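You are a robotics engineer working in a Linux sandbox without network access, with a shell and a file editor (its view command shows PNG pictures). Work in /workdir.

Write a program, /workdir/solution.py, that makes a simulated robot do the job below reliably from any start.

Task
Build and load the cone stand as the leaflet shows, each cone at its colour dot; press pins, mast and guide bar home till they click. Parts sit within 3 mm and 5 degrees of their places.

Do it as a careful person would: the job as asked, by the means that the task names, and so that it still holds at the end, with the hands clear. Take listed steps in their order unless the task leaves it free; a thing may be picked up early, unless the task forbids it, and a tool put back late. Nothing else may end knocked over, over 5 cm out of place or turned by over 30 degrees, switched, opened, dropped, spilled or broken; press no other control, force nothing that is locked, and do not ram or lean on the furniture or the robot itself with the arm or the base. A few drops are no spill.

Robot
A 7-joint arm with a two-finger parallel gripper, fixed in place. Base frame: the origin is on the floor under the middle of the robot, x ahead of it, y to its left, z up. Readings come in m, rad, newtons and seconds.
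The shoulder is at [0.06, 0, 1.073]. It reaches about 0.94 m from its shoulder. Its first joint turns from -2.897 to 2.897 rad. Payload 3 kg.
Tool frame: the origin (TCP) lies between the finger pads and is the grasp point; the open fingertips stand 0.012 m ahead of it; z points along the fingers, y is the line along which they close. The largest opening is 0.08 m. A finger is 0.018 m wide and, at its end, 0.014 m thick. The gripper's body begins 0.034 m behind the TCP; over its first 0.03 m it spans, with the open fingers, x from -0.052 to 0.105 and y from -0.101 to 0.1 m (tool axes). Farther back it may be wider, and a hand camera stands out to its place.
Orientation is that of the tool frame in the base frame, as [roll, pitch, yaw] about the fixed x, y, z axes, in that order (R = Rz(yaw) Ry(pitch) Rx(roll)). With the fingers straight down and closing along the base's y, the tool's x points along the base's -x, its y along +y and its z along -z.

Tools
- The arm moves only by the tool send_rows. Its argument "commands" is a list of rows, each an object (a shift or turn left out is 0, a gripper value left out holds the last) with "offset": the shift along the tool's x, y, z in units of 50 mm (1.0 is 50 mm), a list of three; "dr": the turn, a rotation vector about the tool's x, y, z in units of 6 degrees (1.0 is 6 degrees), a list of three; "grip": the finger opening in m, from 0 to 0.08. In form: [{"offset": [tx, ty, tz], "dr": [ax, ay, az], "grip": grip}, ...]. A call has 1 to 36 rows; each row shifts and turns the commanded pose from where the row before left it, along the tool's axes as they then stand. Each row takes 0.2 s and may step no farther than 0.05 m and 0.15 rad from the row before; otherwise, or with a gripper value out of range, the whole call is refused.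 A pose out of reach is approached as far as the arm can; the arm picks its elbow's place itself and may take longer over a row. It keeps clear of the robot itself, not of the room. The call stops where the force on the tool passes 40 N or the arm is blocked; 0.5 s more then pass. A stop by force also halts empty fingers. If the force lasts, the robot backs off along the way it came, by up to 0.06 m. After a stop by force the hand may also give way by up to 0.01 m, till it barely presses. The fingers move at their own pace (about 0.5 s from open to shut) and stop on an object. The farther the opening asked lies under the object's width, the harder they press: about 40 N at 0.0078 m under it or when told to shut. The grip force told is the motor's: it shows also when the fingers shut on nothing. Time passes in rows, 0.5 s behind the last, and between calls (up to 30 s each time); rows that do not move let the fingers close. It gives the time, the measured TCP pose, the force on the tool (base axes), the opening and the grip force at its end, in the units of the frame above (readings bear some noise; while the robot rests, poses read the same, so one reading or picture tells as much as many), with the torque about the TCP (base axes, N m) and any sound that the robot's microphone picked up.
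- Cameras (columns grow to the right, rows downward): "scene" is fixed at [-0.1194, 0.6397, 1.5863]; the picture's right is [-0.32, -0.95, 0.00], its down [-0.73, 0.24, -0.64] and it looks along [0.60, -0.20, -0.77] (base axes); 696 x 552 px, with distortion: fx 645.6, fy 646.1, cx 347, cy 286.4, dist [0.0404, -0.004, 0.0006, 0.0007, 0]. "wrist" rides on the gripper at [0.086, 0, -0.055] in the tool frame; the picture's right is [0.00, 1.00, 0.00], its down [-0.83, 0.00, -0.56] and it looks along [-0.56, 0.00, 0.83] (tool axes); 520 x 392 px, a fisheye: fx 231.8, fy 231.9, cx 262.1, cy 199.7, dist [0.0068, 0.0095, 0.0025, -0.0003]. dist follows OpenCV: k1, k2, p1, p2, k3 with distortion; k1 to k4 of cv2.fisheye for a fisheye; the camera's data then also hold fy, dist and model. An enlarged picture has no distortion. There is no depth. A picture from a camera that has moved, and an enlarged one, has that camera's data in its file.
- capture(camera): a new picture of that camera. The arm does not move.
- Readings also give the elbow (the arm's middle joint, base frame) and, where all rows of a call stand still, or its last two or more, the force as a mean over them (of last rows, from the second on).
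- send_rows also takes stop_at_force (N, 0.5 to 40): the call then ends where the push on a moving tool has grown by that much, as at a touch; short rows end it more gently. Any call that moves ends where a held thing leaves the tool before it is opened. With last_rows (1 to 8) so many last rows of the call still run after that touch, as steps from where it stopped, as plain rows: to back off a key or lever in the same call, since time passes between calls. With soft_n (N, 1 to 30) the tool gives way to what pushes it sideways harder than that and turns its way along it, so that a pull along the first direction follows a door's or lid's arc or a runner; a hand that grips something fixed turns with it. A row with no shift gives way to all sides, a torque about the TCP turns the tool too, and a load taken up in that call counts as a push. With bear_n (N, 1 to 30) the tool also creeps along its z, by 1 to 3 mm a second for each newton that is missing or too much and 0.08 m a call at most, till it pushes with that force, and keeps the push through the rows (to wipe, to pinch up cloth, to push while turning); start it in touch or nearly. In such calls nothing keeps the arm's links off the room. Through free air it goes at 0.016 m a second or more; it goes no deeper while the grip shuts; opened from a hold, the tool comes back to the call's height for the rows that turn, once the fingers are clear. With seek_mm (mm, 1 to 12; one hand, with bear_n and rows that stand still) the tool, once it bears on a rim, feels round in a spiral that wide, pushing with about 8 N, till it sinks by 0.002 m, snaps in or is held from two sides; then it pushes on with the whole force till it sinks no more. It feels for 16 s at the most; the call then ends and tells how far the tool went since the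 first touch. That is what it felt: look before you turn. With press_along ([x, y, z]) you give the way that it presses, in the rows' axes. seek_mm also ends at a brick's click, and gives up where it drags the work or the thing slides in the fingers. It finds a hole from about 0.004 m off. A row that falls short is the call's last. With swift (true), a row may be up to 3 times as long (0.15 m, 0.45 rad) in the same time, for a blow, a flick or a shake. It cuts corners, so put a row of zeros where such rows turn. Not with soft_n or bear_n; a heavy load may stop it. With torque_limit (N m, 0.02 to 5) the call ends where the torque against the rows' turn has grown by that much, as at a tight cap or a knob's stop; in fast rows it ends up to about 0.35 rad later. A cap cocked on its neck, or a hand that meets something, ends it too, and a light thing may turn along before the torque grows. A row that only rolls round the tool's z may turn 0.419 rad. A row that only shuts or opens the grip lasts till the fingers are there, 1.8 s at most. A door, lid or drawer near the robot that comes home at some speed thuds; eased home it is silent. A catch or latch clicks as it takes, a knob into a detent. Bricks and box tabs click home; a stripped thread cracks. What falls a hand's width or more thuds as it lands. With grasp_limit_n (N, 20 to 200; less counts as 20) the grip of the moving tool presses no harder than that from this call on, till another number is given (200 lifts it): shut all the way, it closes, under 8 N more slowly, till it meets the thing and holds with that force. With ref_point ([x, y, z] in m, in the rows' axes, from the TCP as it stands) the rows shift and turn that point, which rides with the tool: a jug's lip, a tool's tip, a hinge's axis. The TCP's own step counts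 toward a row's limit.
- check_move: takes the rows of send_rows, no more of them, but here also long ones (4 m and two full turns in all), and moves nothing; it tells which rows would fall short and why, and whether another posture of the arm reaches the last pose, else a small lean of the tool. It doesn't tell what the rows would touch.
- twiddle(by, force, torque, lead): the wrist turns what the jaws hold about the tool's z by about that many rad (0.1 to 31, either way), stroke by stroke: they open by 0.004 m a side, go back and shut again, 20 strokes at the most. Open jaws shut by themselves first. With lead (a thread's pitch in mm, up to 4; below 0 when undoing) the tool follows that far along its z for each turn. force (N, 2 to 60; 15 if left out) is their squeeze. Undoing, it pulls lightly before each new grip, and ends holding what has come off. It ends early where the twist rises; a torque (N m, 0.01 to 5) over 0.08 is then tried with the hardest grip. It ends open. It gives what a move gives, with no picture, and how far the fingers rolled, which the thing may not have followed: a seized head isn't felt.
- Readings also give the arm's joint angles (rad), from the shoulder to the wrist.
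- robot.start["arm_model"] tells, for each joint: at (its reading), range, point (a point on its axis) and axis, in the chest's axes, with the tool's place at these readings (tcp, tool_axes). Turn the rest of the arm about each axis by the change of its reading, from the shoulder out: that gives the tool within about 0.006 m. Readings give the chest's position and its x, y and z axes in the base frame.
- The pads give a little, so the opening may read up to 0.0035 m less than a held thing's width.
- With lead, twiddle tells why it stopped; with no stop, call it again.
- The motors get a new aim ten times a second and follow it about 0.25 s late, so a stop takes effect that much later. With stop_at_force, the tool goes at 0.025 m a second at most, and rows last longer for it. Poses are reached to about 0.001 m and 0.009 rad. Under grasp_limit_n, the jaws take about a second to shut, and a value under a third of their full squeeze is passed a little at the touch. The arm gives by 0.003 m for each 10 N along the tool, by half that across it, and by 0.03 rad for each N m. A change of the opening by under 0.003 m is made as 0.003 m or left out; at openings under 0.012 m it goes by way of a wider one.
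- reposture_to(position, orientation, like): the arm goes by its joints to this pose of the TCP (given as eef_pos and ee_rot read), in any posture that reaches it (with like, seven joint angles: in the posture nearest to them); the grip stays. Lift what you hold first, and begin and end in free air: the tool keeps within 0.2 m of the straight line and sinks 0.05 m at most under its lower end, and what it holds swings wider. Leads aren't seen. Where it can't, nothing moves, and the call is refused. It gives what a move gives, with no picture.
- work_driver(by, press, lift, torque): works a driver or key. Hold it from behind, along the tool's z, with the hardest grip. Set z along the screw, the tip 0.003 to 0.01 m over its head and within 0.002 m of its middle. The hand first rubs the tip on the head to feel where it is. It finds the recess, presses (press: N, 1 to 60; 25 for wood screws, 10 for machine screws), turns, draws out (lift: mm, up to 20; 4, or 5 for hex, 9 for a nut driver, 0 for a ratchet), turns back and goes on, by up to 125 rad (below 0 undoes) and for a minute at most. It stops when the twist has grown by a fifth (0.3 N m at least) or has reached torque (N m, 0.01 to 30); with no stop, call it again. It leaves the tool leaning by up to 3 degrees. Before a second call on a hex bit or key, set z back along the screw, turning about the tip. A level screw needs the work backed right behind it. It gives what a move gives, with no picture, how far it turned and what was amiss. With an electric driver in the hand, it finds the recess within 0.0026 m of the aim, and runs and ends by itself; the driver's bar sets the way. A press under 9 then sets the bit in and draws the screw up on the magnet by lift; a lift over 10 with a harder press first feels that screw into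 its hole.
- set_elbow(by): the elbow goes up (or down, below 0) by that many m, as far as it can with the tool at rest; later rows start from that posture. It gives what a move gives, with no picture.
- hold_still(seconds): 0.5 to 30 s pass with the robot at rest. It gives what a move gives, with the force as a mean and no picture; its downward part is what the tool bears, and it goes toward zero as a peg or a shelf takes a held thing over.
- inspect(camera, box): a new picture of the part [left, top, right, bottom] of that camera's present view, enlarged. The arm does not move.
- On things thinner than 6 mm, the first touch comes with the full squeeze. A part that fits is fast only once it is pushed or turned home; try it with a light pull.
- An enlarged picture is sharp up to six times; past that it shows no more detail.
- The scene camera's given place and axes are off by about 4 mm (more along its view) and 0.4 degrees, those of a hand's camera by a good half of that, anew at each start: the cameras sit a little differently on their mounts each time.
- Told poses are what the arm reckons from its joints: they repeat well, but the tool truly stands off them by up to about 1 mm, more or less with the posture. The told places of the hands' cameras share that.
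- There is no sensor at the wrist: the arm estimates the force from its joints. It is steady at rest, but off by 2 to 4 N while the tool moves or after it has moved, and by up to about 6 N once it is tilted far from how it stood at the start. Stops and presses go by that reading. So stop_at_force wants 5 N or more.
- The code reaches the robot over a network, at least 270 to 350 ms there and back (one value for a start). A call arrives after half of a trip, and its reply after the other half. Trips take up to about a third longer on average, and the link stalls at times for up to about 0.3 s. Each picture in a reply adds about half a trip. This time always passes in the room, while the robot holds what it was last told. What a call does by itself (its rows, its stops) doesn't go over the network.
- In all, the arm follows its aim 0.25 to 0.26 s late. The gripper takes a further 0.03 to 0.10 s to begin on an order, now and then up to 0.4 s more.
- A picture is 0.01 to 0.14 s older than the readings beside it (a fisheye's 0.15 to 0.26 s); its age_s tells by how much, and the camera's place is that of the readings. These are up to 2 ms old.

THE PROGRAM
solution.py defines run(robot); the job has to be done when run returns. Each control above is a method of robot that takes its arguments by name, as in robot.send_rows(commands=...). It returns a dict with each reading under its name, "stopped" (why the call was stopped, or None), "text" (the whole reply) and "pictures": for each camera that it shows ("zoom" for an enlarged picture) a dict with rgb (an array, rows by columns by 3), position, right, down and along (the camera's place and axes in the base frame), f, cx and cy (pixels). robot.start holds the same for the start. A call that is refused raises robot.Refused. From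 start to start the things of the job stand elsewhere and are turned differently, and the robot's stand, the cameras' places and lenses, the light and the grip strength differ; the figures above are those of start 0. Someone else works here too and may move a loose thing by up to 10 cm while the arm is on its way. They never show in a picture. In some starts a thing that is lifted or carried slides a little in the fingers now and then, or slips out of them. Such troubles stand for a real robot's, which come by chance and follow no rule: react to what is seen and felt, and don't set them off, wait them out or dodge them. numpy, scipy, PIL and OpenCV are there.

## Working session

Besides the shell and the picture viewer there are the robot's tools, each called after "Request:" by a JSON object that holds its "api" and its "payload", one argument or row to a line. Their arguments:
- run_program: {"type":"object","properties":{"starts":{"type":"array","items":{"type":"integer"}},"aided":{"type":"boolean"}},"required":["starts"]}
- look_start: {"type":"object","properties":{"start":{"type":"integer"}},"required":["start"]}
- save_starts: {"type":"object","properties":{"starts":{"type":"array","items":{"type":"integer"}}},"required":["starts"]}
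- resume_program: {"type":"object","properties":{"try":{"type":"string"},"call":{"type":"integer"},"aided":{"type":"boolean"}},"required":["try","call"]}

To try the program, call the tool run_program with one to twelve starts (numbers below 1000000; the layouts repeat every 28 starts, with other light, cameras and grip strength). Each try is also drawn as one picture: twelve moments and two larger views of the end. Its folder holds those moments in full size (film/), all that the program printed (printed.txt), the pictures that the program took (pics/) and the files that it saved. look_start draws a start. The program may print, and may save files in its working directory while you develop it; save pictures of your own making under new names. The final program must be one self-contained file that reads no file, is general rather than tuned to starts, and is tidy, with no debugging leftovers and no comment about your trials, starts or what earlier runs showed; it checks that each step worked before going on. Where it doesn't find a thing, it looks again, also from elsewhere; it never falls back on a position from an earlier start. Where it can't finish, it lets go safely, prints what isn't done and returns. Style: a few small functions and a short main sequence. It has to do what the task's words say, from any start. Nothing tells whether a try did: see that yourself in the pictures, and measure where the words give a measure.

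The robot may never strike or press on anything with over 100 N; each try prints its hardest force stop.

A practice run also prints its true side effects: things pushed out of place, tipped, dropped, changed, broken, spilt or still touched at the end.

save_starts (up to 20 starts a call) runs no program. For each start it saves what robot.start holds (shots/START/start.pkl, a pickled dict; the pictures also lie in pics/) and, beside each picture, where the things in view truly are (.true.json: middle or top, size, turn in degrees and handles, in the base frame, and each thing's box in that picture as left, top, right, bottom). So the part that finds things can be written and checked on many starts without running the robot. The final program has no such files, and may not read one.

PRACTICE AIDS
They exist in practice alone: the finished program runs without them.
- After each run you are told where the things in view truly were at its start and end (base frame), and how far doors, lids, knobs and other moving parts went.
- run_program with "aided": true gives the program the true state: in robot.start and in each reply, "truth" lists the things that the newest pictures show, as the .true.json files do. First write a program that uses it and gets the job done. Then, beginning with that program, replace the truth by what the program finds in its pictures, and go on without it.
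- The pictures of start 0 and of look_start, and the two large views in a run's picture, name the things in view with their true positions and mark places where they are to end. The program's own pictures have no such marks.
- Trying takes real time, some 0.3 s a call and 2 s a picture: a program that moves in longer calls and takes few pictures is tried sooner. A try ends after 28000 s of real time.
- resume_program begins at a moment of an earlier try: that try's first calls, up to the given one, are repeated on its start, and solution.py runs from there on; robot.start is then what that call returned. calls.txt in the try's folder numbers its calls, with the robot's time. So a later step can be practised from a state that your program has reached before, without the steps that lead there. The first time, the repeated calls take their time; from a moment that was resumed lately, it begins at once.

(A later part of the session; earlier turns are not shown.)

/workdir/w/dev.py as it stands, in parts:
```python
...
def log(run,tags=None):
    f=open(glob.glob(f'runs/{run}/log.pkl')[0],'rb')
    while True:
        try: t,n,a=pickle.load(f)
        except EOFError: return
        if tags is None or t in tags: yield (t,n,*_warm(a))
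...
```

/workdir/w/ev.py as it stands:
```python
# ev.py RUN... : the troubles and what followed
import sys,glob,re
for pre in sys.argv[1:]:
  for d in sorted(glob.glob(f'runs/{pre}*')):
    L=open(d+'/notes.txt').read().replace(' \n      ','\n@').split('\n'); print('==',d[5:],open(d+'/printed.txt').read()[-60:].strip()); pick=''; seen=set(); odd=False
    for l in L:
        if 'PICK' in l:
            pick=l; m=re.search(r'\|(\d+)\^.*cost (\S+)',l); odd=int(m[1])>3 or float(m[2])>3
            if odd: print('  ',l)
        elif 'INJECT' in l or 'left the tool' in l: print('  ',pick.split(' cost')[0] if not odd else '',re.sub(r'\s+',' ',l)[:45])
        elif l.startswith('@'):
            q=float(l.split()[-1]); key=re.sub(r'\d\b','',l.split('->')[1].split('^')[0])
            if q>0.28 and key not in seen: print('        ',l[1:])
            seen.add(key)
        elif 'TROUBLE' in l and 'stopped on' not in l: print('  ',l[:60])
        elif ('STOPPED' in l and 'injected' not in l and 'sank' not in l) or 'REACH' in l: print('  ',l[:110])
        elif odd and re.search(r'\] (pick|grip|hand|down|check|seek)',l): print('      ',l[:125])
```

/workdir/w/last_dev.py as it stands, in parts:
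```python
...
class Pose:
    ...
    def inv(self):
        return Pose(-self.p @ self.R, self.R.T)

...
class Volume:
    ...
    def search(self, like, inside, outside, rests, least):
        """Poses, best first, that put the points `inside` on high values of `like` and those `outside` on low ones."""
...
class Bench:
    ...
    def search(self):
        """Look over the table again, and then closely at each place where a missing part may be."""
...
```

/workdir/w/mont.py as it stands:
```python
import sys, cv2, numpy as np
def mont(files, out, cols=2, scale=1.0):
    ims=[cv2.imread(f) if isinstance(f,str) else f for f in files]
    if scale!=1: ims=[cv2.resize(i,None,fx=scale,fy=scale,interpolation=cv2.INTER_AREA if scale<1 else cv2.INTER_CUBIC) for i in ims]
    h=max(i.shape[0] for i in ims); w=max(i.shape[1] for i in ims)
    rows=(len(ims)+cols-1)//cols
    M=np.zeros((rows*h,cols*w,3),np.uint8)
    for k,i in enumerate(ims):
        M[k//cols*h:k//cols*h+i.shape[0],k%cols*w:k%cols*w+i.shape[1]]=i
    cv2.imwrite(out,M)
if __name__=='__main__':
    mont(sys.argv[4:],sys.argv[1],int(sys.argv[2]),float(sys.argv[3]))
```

View /workdir/w/a.png

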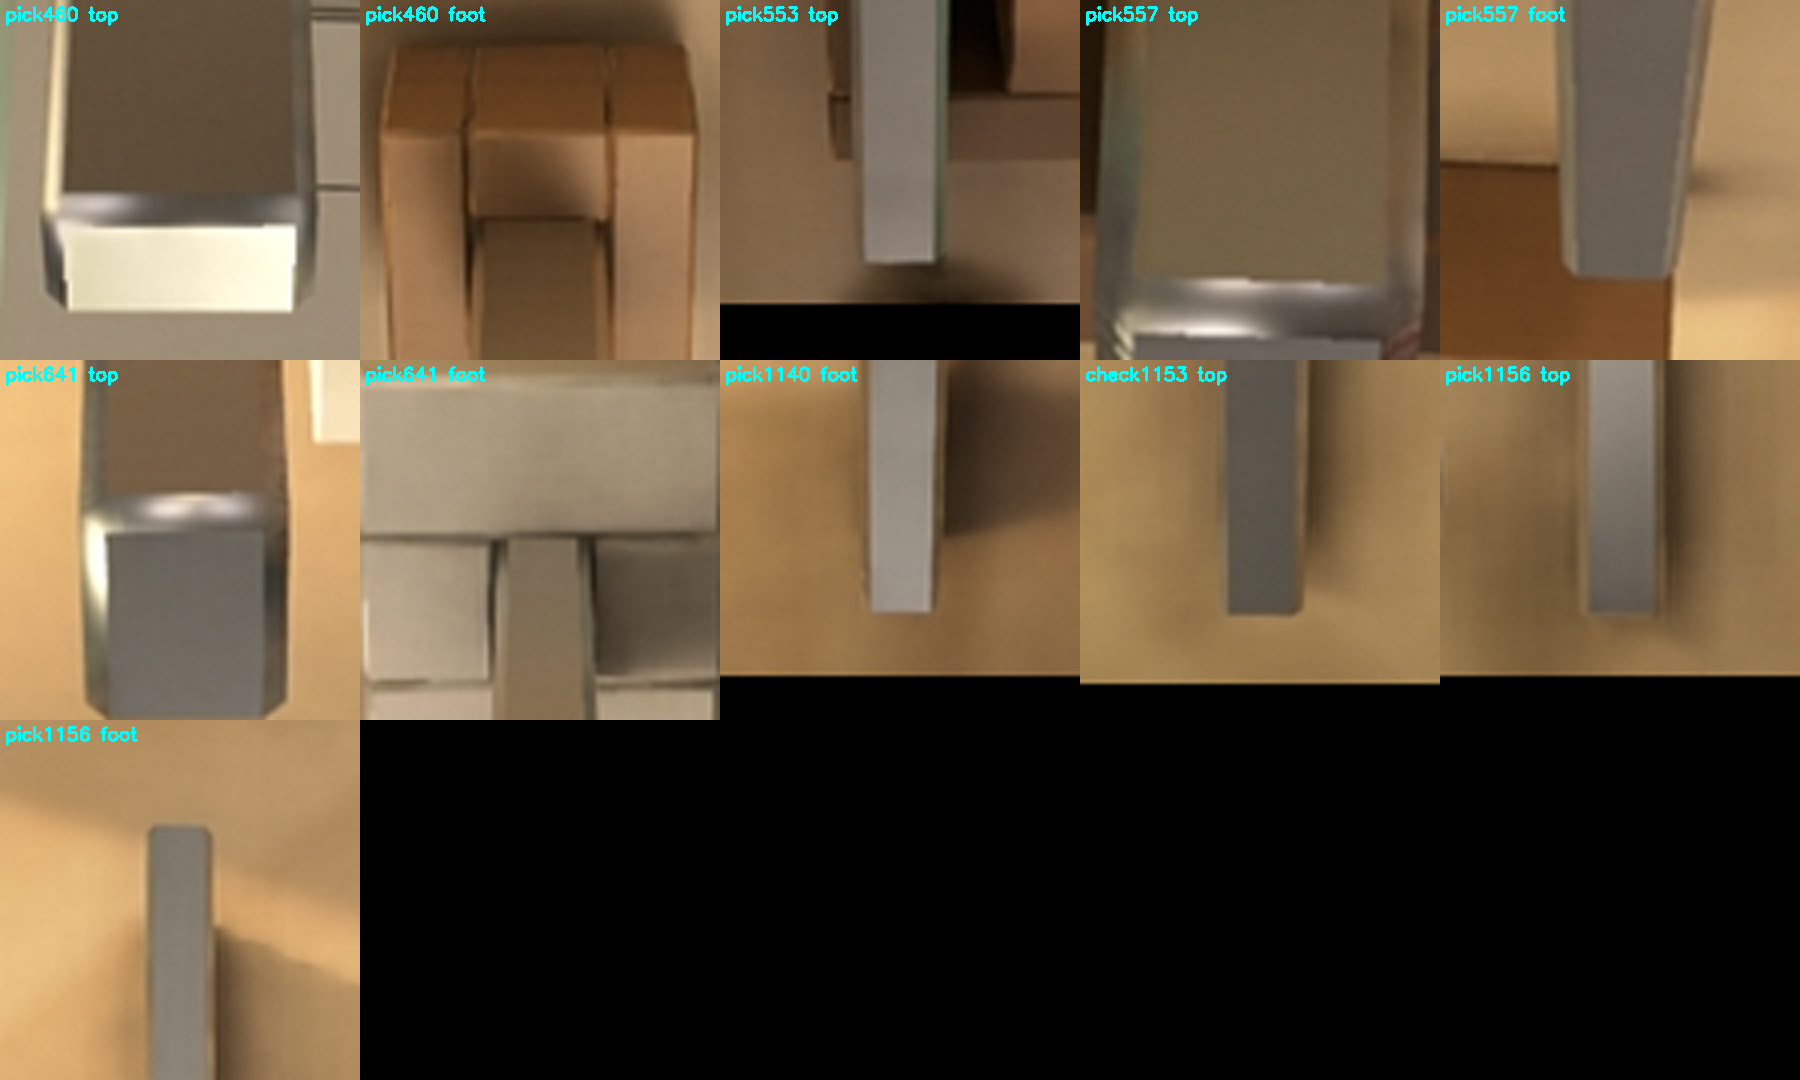

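```bash
cd /workdir; cat > w/t78.py <<'E'
exec(open('w/dev.py').read())
import os
for d in sorted(glob.glob('runs/045*')+glob.glob('runs/042_start145')+glob.glob('runs/03[67]*')):
    run=d[5:]; N=open(d+'/notes.txt').read()
    import re
    if not re.search(r'PICK mast\(\S+\|[789]\d',N): continue
    base=next(log(run,['state']))[7]; out=[]
    for x in log(run,['truth']):
        for t in eval(x[2]):
            if 'mast' in t['name']:
                k=(tuple(np.round(base.inv(t['centre'])*100).astype(int).tolist()),t.get('tilt'))
                if not out or out[-1][1]!=k: out.append((x[1],k)); last=t
    print(run,[o for o in out if o[1][0][2] in (8,9)]); 
print(last)
E
python3 w/t78.py | cut -c1-600;  python3 w/ev.py 045_start170 045_start178 045_start181 045_start177 045_start173| grep -v "felt(" | cut -c1-130 | head -130
```

```text
036_start61 []
042_start145 []
045_start168 []
045_start173 []
045_start177 []
== 045_start170 The stand is built and loaded.
   [37] PICK pin(-84,-101,20|0^-154) [43] STOPPED stopped in row 3: the held thing
         pin(-84,-101,20|0^-154) -> pin(-86,-101,20|0^-94) 0.66
   [264] PICK hold(82,-166,-8|18^-101) cost 0.83 rise 0 107 10
       [266] pick q 0.55 [ 1.  -1.2  0.5] 0.1941
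       [269] grip 0.0328 39.0 [-0.2  0.4 -0.1]
       [271] hand q 0.50 0.50 [-1.4  0.3  0.2] [-1.5  0.2  0.2] [ 0.2 -0.2 -0. ] 0.0326 38.5
       [273] down 3.1 of 3.6 [-0.1  0.2] [1.7, 1.3, 0.8] False 150 20
       [277] check q 0.41 [ 0.5  0.  -0. ] [ 0.5  0.  57.3]
   [277] PICK guid(-29,134,-1|4^0) cost 0.19 rise 0 -180 4
       [284] pick q 0.37 [-1.1  1.1  0.2] 5.2521
       [287] grip 0.0154 39.1 [-0.7  0.3 -0.5]
       [291] hand q 0.53 0.53 [-0.  -0.1  0.7] [-0.   0.4  0.7] [-1.4  0.  -0.1] 0.0154 38.8
       [298] check q 0.40 [ 0.3  0.2 -2. ] [-0.5 -0.9 57.3]
   [311] PICK red(-357,76,33|0^149) [317] STOPPED stopped in row 7: the held thin
         red(-357,76,33|0^149) -> red(-357,78,34|0^-81) 0.58
== 045_start178 The stand is built and loaded.
       [199] pick q 0.55 [0.1 0.6 0.4] 0.1534
    [207] STOPPED stopped in row 4: the held thin
       [208] grip 0.0504 1.2 [-0.2  0.5 -0.2]
    [208] INJECT 5 of 36
       [257] pick q 0.06 [-4.1 -1.1 -8.4] 2.5707
   [257] TROUBLE it is no longer where it was
   [398] PICK guid(-29,136,-1|4^0) cost 0.81 rise 0 -180 4
       [405] pick q 0.40 [-1.2 -1.9  1. ] 4.2702
       [408] grip 0.0154 42.1 [-0.3  0.3  0.5]
       [412] hand q 0.43 0.43 [ 1.5 -0.1 -0.8] [ 1.4  0.1 -0.8] [-0.6 -0.2  0.2] 0.0154 41.9
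       [419] check q 0.35 [ 0.3 -0.3 -0.1] [ 0.1 -0.6 57.3]
== 045_start181 The stand is built and loaded.
   [310] PICK hold(405,69,-7|21^2) cost 1.12 rise 0 60 18
       [312] pick q 0.57 [-1.4  0.8  2. ] 1.7216
       [315] grip 0.0314 36.8 [-0.3  0.  -0. ]
       [317] hand q 0.66 0.66 [-0. -0. -0.] [ 0.1  0.3 -0.1] [-0.7  0.3 -0. ] 0.0314 36.6
       [319] down 3.7 of 4.2 [-0.1  0.1] [-1.0, -0.5, 0.0] False 45 10
       [323] check q 0.53 [0.3 0.1 0.1] [-0.1  0.  57.3]
   [323] PICK guid(-29,135,-1|4^-0) cost 1.39 rise 0 180 4
       [332] pick q 0.46 [-0.  -0.4  1.5] 4.5081
       [335] grip 0.0154 37.0 [ 0.1 -0.8 -0.2]
    [335] INJECT 3 of 36
         guid(-29,135,-1|4^-0) -> guid(-29,133,-0|1^-0) 0.42
== 045_start177 it is no longer where it was). Not fitted: mast, guide bar
   [205] PICK hold(435,-101,-16|99^-4) cost 4.99 rise 3 -4 49
       [207] pick q 0.63 [-1.6  0.7  0.9] 1.5337
       [210] grip 0.0309 44.9 [0.4 0.4 0.6]
       [213] hand q 0.61 0.61 [ 0.9  0.1 -0.7] [ 0.8 -0.2 -0.5] [ 1.  -0.5  0. ] 0.0309 44.5
       [215] down -1.0 of 0.0 [0.9 0.5] [1.1, -0.2, 3.1] False 180 49
       [219] check q 0.55 [ 0.2 -0.2 -0.1] [ 0.4 -0.  57.3]
   [219] PICK guid(-30,135,-0|9^-0) cost 0.62 rise 0 -180 14
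       [226] pick q 0.42 [-0.1 -1.7  1.3] 8.7269
       [229] grip 0.0152 45.4 [-0.3  0.6  0.1]
    [229] INJECT 7 of 36
         guid(-30,135,-0|9^-0) -> guid(-26,132,1|1^0) 0.42
   [272] PICK guid(-26,132,-1|0^0) [282] INJECT 10 of 36
         guid(-10,117,-1|1^-19) -> guid(-5,120,-1|1^-18) 0.44
         guid(25,105,-2|2^-19) -> guid(-5,119,-1|1^-18) 0.44
   [413] PICK mast(166,129,83|0^-179) [419] INJECT 6 of 31
         mast(235,-107,-18|90^-0) -> mast(202,-89,-2|90^1) 0.53
         mast(269,-107,-20|92^-1) -> mast(242,-98,-20|90^0) 0.36
   [468] PICK mast(202,-89,-2|90^1) cost 7.85 rise 7 -179 40
       [471] pick q 0.51 [ 1.2 -0.8  0.2] 1.0232
       [474] grip 0.0113 44.7 [-0.5  0.2 -0.5]
       [478] hand q 0.81 0.81 [ 3.   0.9 -2.1] [ 1.7  5.1 -3.7] [ 0.3 -0.6 -1.8] 0.0112 44.8
       [480] down 17.8 of 0.0 [-0.5 -0.1] [2.3, -1.3, 2.2] False -91 50
       [483] hand q 0.78 0.78 [ 2.6  0.4 -1.7] [ 3.   0.4 -1.1] [ 0.2  0.2 -0.1] 0.0112 45.9
       [488] down 20.6 of 0.0 [-0.2  2.1] [2.4, -1.6, 2.9] False -92 50
       [491] hand q 0.81 0.81 [-1.8 -0.2  1.5] [-2.  -0.9  1.3] [ 0.1 -0.1  0.2] 0.0112 44.4
       [496] down 18.3 of 0.0 [-0.6 -1.1] [2.1, -1.9, 2.8] False -92 50
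   [496] TROUBLE it does not go in
         mast(202,-89,-2|90^1) -> mast(198,-87,-2|90^-0) 0.55
         mast(235,-104,-16|90^-0) -> mast(210,-86,0|90^0) 0.45
   [540] PICK mast(198,-87,-2|90^-0) cost 8.08 rise 11 180 40
       [543] pick q 0.60 [ 4.5 -1.   1.3] 0.3604
       [546] grip 0.011 44.9 [-0.2 -0.1 -2.7]
       [550] hand q 0.39 0.39 [ 0.7 -0.2  5.4] [-12.3  -6.8 -12.2] [ 0.7 -6.4  1.8] 0.011 45.4
   [550] TROUBLE there is no room to set it down
   [625] TROUBLE it is not in sight and within reach
         mast(236,-113,-18|89^-174) -> mast(248,-95,-2|90^-174) 0.53
   [659] PICK mast(248,-95,-2|90^-174) cost 5.07 rise 0 6 60
       [663] pick q 0.47 [-0.5  0.1  1.2] 0.3417
       [666] grip 0.0122 45.5 [0.3 0.  0.1]
       [673] hand q 0.35 0.35 [ 6.9 -0.5  8.2] [9.6 0.1 6.5] [-0.1  0.9  0.3] 0.012 44.8
   [674]   STOPPED stopped in row 2: the force on the tool passed its limit at 40 N (the readings are from after 
   [676]   STOPPED stopped in row 2: the force on the tool passed its limit at 40 N (the readings are from after 
       [678] down 46.2 of 0.0 [-1.7  3. ] [2.3, -1.8, 1.5] False 90 31
       [684] hand q 0.38 0.39 [10.7  0.2 -6. ] [11.1  0.6 -6.2] [-0.1  0.1  0.1] 0.012 44.9
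       [687] down 33.9 of 0.0 [-0.8  2.8] [1.6, -2.8, 1.2] False 90 31
       [693] hand q 0.33 0.40 [-0.2  0.5  9.1] [20.6 -0.2 -5.2] [ 0.1  6.9 -0.1] 0.012 45.0
       [699] hand q 0.38 0.38 [ 1.  -0.1 -1. ] [ 0.6 -0.2 -0.6] [-0.1 -0.1 -0.1] 0.012 44.7
       [703] down 37.0 of 0.0 [-0.2  0.9] [1.2, -2.4, 2.4] False 90 38
   [703] TROUBLE it does not go in
   [781] PICK mast(244,-97,-1|90^6) cost 5.07 rise 0 6 60
       [789] pick q 0.00 [ 1.4  2.7 -0.1] 0.9211
   [789] TROUBLE it is no longer where it was
   [823] PICK mast(-5,28,77|13^-145) cost 1.06 rise 0 -179 22
       [830] pick q 0.17 [ 5.   3.4 -5.5] 0.958
   [830] TROUBLE it is no longer where it was
   [864] PICK mast(-5,27,76|13^-146) cost 1.45 rise 0 179 22
       [871] pick q 0.16 [-0.8  2.4  0.4] 1.6727
   [871] TROUBLE it is no longer where it was
         mast(-216,-105,-19|93^-1) -> mast(-238,-89,-0|91^-0) 0.44
   [911] TROUBLE it is not in sight and within reach
         mast(-238,-89,-0|90^180) -> mast(-235,-88,1|90^180) 0.49
   [945] TROUBLE it is not in sight and within reach
== 045_start173 st: the fingers met something). Not fitted: mast, guide bar
   [35] PICK pin(-34,-102,21|1^131) [40] INJECT 8 of 9
         pin(-29,58,-3|113^95) -> pin(-29,59,-3|113^94) 0.62
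         pin(-29,59,-3|113^94) -> pin(-29,70,-6|109^95) 0.58
         pin(-31,98,-3|113^94) -> pin(-29,69,-8|105^95) 0.52
   [138] PICK pin(16,-102,21|0^119) [143] INJECT 4 of 9
         pin(-47,-53,-3|62^123) -> pin(-50,-53,-2|66^117) 0.64
   [190] PICK pin(-50,-53,-2|66^117) cost 6.99 rise 4 -63 6
       [192] pick q 0.71 [1.3 0.3 0.9] 0.1847
       [195] grip 0.0066 37.4 [0.2 0.6 0.7]
       [198] hand q 0.60 0.60 [ 1.1 -0.  -0.7] [ 0.8  0.2 -1.4] [-0.4 -0.5 -0. ] 0.0066 37.1
       [201] seek stopped in row 2: it sank and bears again, or is held from two sides; the commanded pose is now the measured one
       [201] down 3.5 of 0.0 [-1.6  1. ] [0.1, 2.3, 0.9] False 15 61
       [208] check q 0.70 [-0.3  1.3 -0.1] [-0.8  0.5 57.3]
   [226] PICK pin(-29,70,-5|109^94) cost 2.77 rise 8 -86 1
       [228] pick q 0.58 [ 1.   0.1 -0. ] 0.5122
       [231] grip 0.0068 37.3 [-0.1  0.2 -2.3]
       [235] hand q 0.49 0.49 [ 1.4 -0.  -0.9] [ 1.4  0.5 -1.1] [ 1.3 -0.2  0. ] 0.0068 36.9
       [242] check q 0.43 [-1.   0.5 -0.4] [57.3 -0.3  0.1]
   [242] PICK pin(329,-60,-18|90^-0) cost 5.35 rise 13 0 45
       [245] pick q 0.56 [0.1 1.7 0.1] 0.2587
       [248] grip 0.0068 37.0 [ 0.2 -0.6 -2.1]
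       [251] hand q 0.64 0.64 [ 0.  -0.2 -0.5] [-0.2  0.6 -0.3] [-0.9 -0.2 -0. ] 0.0066 37.3
       [256] down 1.6 of 0.0 [ 0.1 -0.5] [0.0, 0.5, -6.0] False 180 45
       [260] check q 0.61 [0.1 0.1 1.8] [-0.9  0.1 57.3]
   [371] TROUBLE it is no longer where it was
         hold(135,-105,-12|0^0) -> hold(134,-103,-1|0^147) 0.73Traceback (most recent call last):
  File "/workdir/w/t78.py", line 14, in <module>
    print(last)
          ^^^^
NameError: name 'last' is not defined. Did you mean: 'list'?
```

```bash
cd /workdir; ls; ls src w; wc -l src/*; cat build.sh; cat w/final.py
```

```text
build.sh
old
pics
runs
shots
solution.py
src
start0
w
src:
10_head.py
20_shapes.py
25_kit.py
30_camera.py
40_fit.py
50_arm.py
60_base.py
70_survey.py
80_plan.py
85_bench.py
90_job.py

w:
_r.py
a.png
a1.png
acc.py
b.png
ba.py
ba2.py
c.png
dbg.py
dev.py
e1.py
e10.py
e11.py
e12.py
e2.py
e3.py
e4.py
e5.py
e6.py
e7.py
e9.py
ev.py
fallen.pkl
final.py
inj.py
last_dev.py
lib0.py
lyingbar.pkl
m.png
m10.py
m11.py
m12.py
m13.py
m14.py
m15.py
m16.py
m5.py
m6.py
m7.py
m8.py
m9.py
meas.py
meas2.py
meas3.py
meas4.py
mkres.py
mont.py
mount0.npy
nov.py
o1.txt
o2.txt
o3.txt
p1.py
p2.py
p3.py
p50.py
p51.py
p52.py
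p53.py
p54.py
p55.py
p56.py
p57.py
p58.py
p59.py
p60.py
p70.py
p71.py
p72.py
p73.py
q.py
res.py
show.py
stock28.pkl
stock29.pkl
stock30.pkl
stock31.pkl
stock33.pkl
stock36.pkl
stock37.pkl
stock40.pkl
stock41.pkl
sub.py
t1.py
t10.py
t11.py
t12.py
t13.py
t14.py
t15.py
t16.py
t17.py
t18.py
t19.py
t2.py
t20.py
t3.py
t30.py
t31.py
t32.py
t33.py
t34.py
t35.py
t36.py
t37.py
t38.py
t39.py
t4.py
t40.py
t41.py
t42.py
t43.py
t44.py
t45.py
t46.py
t47.py
t48.py
t49.py
t5.py
t50.py
t51.py
t52.py
t53.py
t54.py
t55.py
t56.py
t57.py
t58.py
t59.py
t6.py
t60.py
t61.py
t62.py
t63.py
t64.py
t65.py
t66.py
t67.py
t68.py
t69.py
t7.py
t70.py
t71.py
t72.py
t73.py
t74.py
t75.py
t76.py
t77.py
t78.py
t8.py
t9.py
tr.py
   82 src/10_head.py
   57 src/20_shapes.py
  146 src/25_kit.py
   63 src/30_camera.py
  117 src/40_fit.py
  204 src/50_arm.py
   68 src/60_base.py
  201 src/70_survey.py
  159 src/80_plan.py
  153 src/85_bench.py
  409 src/90_job.py
 1659 total
#!/bin/sh
cd /workdir; cat src/[0-9]*.py "$@" > solution.py
# final.py : the tidy build, without the development lines
import glob,re
text=''.join(open(f).read() for f in sorted(glob.glob('src/[0-9]*.py')))
lines=[l for l in text.split('\n') if not re.match(r'\s*(note\(|keep\(|q0 = |close = list\(close\))',l)]
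open('solution.py','w').write('\n'.join(lines).rstrip()+'\n')
```

```bash
cd /workdir; cat src/10_head* src/20_shapes* src/25_kit*
```

```text
"""Build and load the overlock cone stand: pins, felt pads, holders, cones, mast, guide bar.

Parts are found with the wrist camera by fitting their outlines, measured again in the hand,
set down by feel and checked by sight.  Lengths are in metres and angles in radians.
"""
import itertools
from collections import namedtuple
from contextlib import suppress
from dataclasses import dataclass

import cv2
import numpy as np
from scipy import ndimage
from scipy.optimize import least_squares
from scipy.spatial import cKDTree
from scipy.spatial.transform import Rotation

MM = 0.001
DEG = np.pi / 180
X, Y, Z = np.eye(3)


class Trouble(Exception):
    """A step did not work."""


# ---------------------------------------------------------------- geometry

def unit(v):
    return v / np.maximum(np.linalg.norm(v, axis=-1, keepdims=True), 1e-12)


def turn(vector):
    return cv2.Rodrigues(np.asarray(vector, float))[0]


def angle(a, b):
    return np.arccos(np.clip(unit(a) @ unit(b), -1, 1))


def swing(a, b):
    """The shortest rotation that takes direction a to direction b."""
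    return turn(unit(np.cross(a, b)) * angle(a, b))


def heading(axis):
    """Axes with this z and a level y."""
    return turn(Z * np.arctan2(axis[1], axis[0])) @ turn(Y * angle(axis, Z))


def grid(*ranges):
    return np.array(list(itertools.product(*ranges)), float)


class Pose:
    """A place p and axes R; pose @ pose chains them and pose(points) maps points."""

    def __init__(self, p, R=np.eye(3)):
        self.p, self.R = np.array(p, float), np.array(R, float)

    def __matmul__(self, other):
        return Pose(self(other.p), self.R @ other.R)

    def __call__(self, points):
        return np.asarray(points) @ self.R.T + self.p

    @property
    def inv(self):
        return Pose(-self.p @ self.R, self.R.T)

    @property
    def axis(self):
        return self.R[:, 2]

    def shifted(self, by):
        return Pose(self.p + by, self.R)

    def nudged(self, step):
        """Shifted by step[:3] and turned by step[3:], in its own axes."""
        return self @ Pose(step[:3], turn(step[3:]))


# ---------------------------------------------------------------- shapes

Shape = namedtuple("Shape", "skin bulk at along face_a face_b convex sharp")
ROUND = np.array([(np.cos(a), np.sin(a)) for a in np.arange(48) * 7.5 * DEG])


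def oblong(width, depth, chamfer=0):
    x, y = width / 2, depth / 2
    half = np.array([(x, y - chamfer), (x - chamfer, y), (chamfer - x, y), (-x, y - chamfer)])
    return np.r_[half, -half][::1 if chamfer else 2]


def dotted(start, end, pitch):
    count = max(int(np.ceil(np.linalg.norm(end - start, axis=-1).max() / pitch)), 1)
    return np.linspace(start, end, 2 * count + 1)[1::2]


def solid(section, profile, pose=Pose((0, 0, 0)), pitch=2 * MM):
    """Points on the skin and the edges of a cross-section swept along a profile of (scale, height) in mm.

    The profile runs up the outside.  Its first and last entries only tell how the faces go on.
    """
    rings = np.array([np.c_[section * s, np.full(len(section), z)] for s, z in profile]) * MM
    after = np.roll(rings, -1, 1)
    faces = unit(np.cross(after[:-1] - rings[1:], after[1:] - rings[:-1]))
    found = []

    def add(start, end, a, b, convex):
        found.extend((at, unit(end - start), a, b, convex, a @ b < 0.8) for at in dotted(start, end, pitch))

    for i, j in itertools.product(range(1, len(rings) - 1), range(len(section))):
        below, above = faces[i - 1, j], faces[i, j]
        add(rings[i, j], after[i, j], below, above, (rings[i + 1, j] - rings[i, j]) @ below < 0)
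        if i < len(rings) - 2 and profile[i + 1][1] > profile[i][1]:
            add(rings[i, j], rings[i + 1, j], faces[i, j - 1], above, True)
    loops = dotted(rings, after, pitch).swapaxes(0, 1)
    skin = np.concatenate([dotted(a, b, pitch).reshape(-1, 3) for a, b in zip(loops, loops[1:])])
    skin = skin[np.unique(np.round(2 * skin / pitch), axis=0, return_index=True)[1]]
    at, along, a, b, convex, sharp = map(np.array, zip(*found))
    return Shape(pose(skin), [], pose(at), along @ pose.R.T, a @ pose.R.T, b @ pose.R.T, convex, sharp)


def joined(*solids, bulk=()):
    """One shape of several.  `bulk` lists boxes inside it, as ranges in mm, that hide the edges behind them."""
    return Shape(*map(np.concatenate, zip(*solids)))._replace(bulk=[np.transpose(box) * MM for box in bulk])


def edges_of(shape, chosen):
    return Shape(shape.skin, shape.bulk, *(column[chosen] for column in shape[2:]))


def block(x, y, z, pitch=4):
    """Points on the faces of a box that spans the given ranges in mm."""
    points = grid(*(np.linspace(a, b, int(np.ceil((b - a) / pitch)) + 1) for a, b in (x, y, z)))
    return points[(points == points.min(0)).any(1) | (points == points.max(0)).any(1)] * MM


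# ---------------------------------------------------------------- the kit

# The base's frame has its origin in the middle of its top, x along the row of holes and y toward the mast.
# A part's own frame has its origin under its foot and z along its axis.
BOARD, TABLE, TABLE_EDGE = -22 * MM, -32 * MM, -195 * MM
HOLES = grid([-117, -39, 39, 117], [0], [0]) * MM
DOTS = HOLES - 34.5 * MM * Y
SOCKET = np.array([0, 58, 0]) * MM
RACK = grid([-135, -85, -35, 15], [-101], [-21.5]) * MM
PEGS = grid([235, 327], [39, 129], [-15]) * MM
STAND = np.array([165, 129, -22]) * MM
FIXTURES = np.r_[block((-392, 392), (-152, 172), (-23, -22), 2), block((-156, 156), (-41, 41), (-1, 0), 2),
                 block((-20, 20), (41, 74), (9, 10), 2), block((-152, 32), (-113, -89), (-11, -10), 2),
                 block((152, 178), (116, 142), (1, 2), 2), block((-113, -101), (122, 146), (-5, -4), 2),
                 block((41, 53), (122, 146), (-5, -4), 2),
                 *(peg + block((-4, 4), (-4, 4), (7, 8), 2) for peg in PEGS)]

PIN_SHAPE = solid(ROUND, [(0, 0), (3, 0), (4, 1.5), (4, 82.5), (2.4, 85), (0, 85)])
PIN_ENDS = (solid(ROUND, [(0, 0), (3, 0), (4, 1.5), (4, 4), (4, 5)], pitch=MM),
            solid(ROUND, [(4, 80), (4, 81), (4, 82.5), (2.4, 85), (0, 85)], pitch=MM))
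PAD_SHAPE, SQUASHED_PAD = (solid(ROUND * (1, squash), [(4.5, 1), (5.5, 0), (28, 0), (28, 8), (5.5, 8), (4.5, 7)])
                           for squash in (1, 0.94))
HOLDER_SHAPE = joined(solid(ROUND, [(4.4, 1), (4.4, 0), (18, 0), (18, 6), (12.5, 40), (12.4, 40.5)]),
                      solid(ROUND, [(10.5, 39), (10.5, 40), (4.4, 40), (4.4, 39)]))
CONE_SHAPE = solid(ROUND, [(0, 0), (26.3, 0), (26.3, 6), (27.6, 16.8), (21.3, 91), (12.2, 101.5), (11.5, 110),
                           (8.4, 110), (8.4, 100)])
MAST_SHAPE = solid(oblong(12, 8, 1), [(0, 0), (0.8, 0), (1, 1), (1, 209), (0.8, 210), (0, 210)])
BAR_SHAPE = joined(solid(oblong(12, 9, 1.8), [(0, -130), (1, -130), (1, 130), (0, 130)],
                         Pose(Z * 20.8 * MM, np.c_[Y, Z, X]), 4 * MM),
                   solid(oblong(19.3, 15.4), [(0, 0), (1, 0), (1, 16.2), (0, 16.2)], pitch=MM),
                   *(solid(ROUND[::4], ROUND[np.arange(0, 56, 4) % 48] * 0.9 + (5, 0),
                           Pose(hole + Z * 30.2 * MM, np.c_[Z, X, Y])) for hole in HOLES),
                   bulk=[((-129, 129), (-5, 5), (17.3, 24.3)), ((-9.3, 9.3), (-7.3, 7.3), (0.4, 16))])

# Colours: log red over green, log blue over green and log brightness, each against the board's wood, and tolerances.
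COLOURS = {"table": ((-0.21, 0.08, -0.2), (0.09, 0.12, 0.7)), "green": ((-1.0, -0.3, -1.2), (0.55, 0.3, 0.9)),
           "white": ((-0.11, 0.19, 0.2), (0.08, 0.09, 0.22)), "grey": ((-0.11, 0.25, -0.3), (0.08, 0.08, 0.25)),
           "black": ((-0.03, 0.12, -1.8), (0.22, 0.22, 0.9)),
           "purple": ((0.65, 0.8, -0.85), (0.35, 0.38, 0.8)), "yellow": ((0.12, -0.95, -0.6), (0.2, 0.5, 0.8)),
           "teal": ((-0.87, 0.17, -0.75), (0.42, 0.2, 0.8)), "red": ((1.0, 0.14, -1.1), (0.45, 0.22, 0.8))}


@dataclass(eq=False)
class Kind:
    name: str
    shape: Shape
    length: float  # twice the height of its middle
    width: float
    opening: float  # of the fingers, to take it
    grips: list  # where it can be held, best first: how far over its foot, and from how many degrees round its axis
    seat: float  # how far over the base its foot ends
    entry: float = 70 * MM  # how far over the base its foot first meets what it goes onto or into
    slide: float = 0  # how far it may be left to slide down by itself
    sunk: float = 0  # how much of it is hidden where it stands
    squeezes: tuple = ()  # if it is soft, the openings that may hold it, to be tried in turn
    rolls: tuple = (0,)  # how far it lets the closing fingers rock it, in degrees
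    topples: float = 90  # by how many degrees, when it falls over
    round: bool = True
    thin: bool = False
    clicks: bool = False
    reversible: bool = False
    colour: str = None
    clear: float = 0.6  # how well its outline fits a close picture
    sure: float = 0.48  # a fit in pictures from farther off that leaves no doubt
    held: Shape = None  # its shape in the fingers, if they squash it

    @property
    def spins(self):
        """The turns round its axis that leave it as it was."""
        count = 24 if self.round else 2
        return [Pose((0, 0, 0), turn(Z * 2 * np.pi * i / count)) for i in range(count)]

    @property
    def long_way(self):
        return np.eye(3)[np.ptp(self.shape.skin, axis=0).argmax()]


ROCKING = (0, 10, -10, 20, -20)
PIN = Kind("pin", PIN_SHAPE, 0.085, 0.008, 0.024, [(0.075, 0), (0.045, 0), (0.012, 0)], -0.015, entry=0, sunk=0.018,
           thin=True, clicks=True, clear=0.7, sure=0.56)
PAD = Kind("felt pad", PAD_SHAPE, 0.008, 0.056, 0.08, [(0.009, 0)], 0, slide=0.045, reversible=True,
           squeezes=(0.052, 0.0515, 0.051, 0.05, 0.049), colour="grey", held=SQUASHED_PAD)
HOLDER = Kind("holder", HOLDER_SHAPE, 0.04, 0.033, 0.057, [(0.028, 0), (0.012, 0)], 0.008, slide=0.035, rolls=ROCKING,
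              colour="black")
CONES = [Kind(colour + " cone", CONE_SHAPE, 0.11, 0.046, 0.07, [(0.083, 0), (0.055, 0)], 0.008, slide=0.003,
              colour=colour) for colour in ("purple", "yellow", "teal", "red")]
MAST = Kind("mast", MAST_SHAPE, 0.21, 0.012, 0.03, grid((0.198, 0.15, 0.11), (0, 90)), -0.016, entry=0.01, sunk=0.036,
            round=False, thin=True, clicks=True, reversible=True, clear=0.48, sure=0.38)
BAR = Kind("guide bar", BAR_SHAPE, 0.0416, 0.015, 0.039, [(0.021, 0), (0.003, 90)], 0.178, entry=0.194, rolls=ROCKING,
           topples=100, round=False, thin=True, clicks=True, colour="white", clear=0.42, sure=0.5)


@dataclass(eq=False)
class Part:
    kind: Kind
    pose: Pose

    @property
    def middle(self):
        return self.pose(Z * self.kind.length / 2)

    @property
    def upright(self):
        return self.pose.axis[2] > 0.95

    @property
    def planted(self):
        return self.upright and self.kind.sunk > 0

    @property
    def lying(self):
        return abs(self.pose.axis[2]) < 0.7

    @property
    def flipped(self):
        return Part(self.kind, self.pose @ Pose(Z * self.kind.length, turn(X * np.pi)))

    @property
    def ends(self):
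        """The part and, if either end may go first, the part turned over."""
        return [self, self.flipped][:1 + self.kind.reversible]

    @property
    def skin(self):
        return self.pose(self.kind.shape.skin)

    @property
    def along(self):
        return self.pose.R @ self.kind.long_way

    @property
    def core(self):
        """Points on a line through the part, the long way."""
        return self.middle + np.outer(np.linspace(-0.45, 0.45, 31), self.along) * np.ptp(self.skin @ self.along)

    def moved(self, shift, spin):
        """The part shifted, and turned about its middle."""
        return Part(self.kind, Pose(self.middle + shift, turn(spin)) @ Pose(-self.middle) @ self.pose)

    def sits_at(self, target):
        """Only a cone has play to the side, so for the others a miss that way is mostly the camera's."""
        miss = (self.middle - target.middle) * (1 if self.kind in CONES else (0.5, 0.5, 1))
        return self.kind is target.kind and np.linalg.norm(miss) < 2.6 * MM and any(
            angle(end.pose.axis, target.pose.axis) < 4 * DEG for end in self.ends)
```

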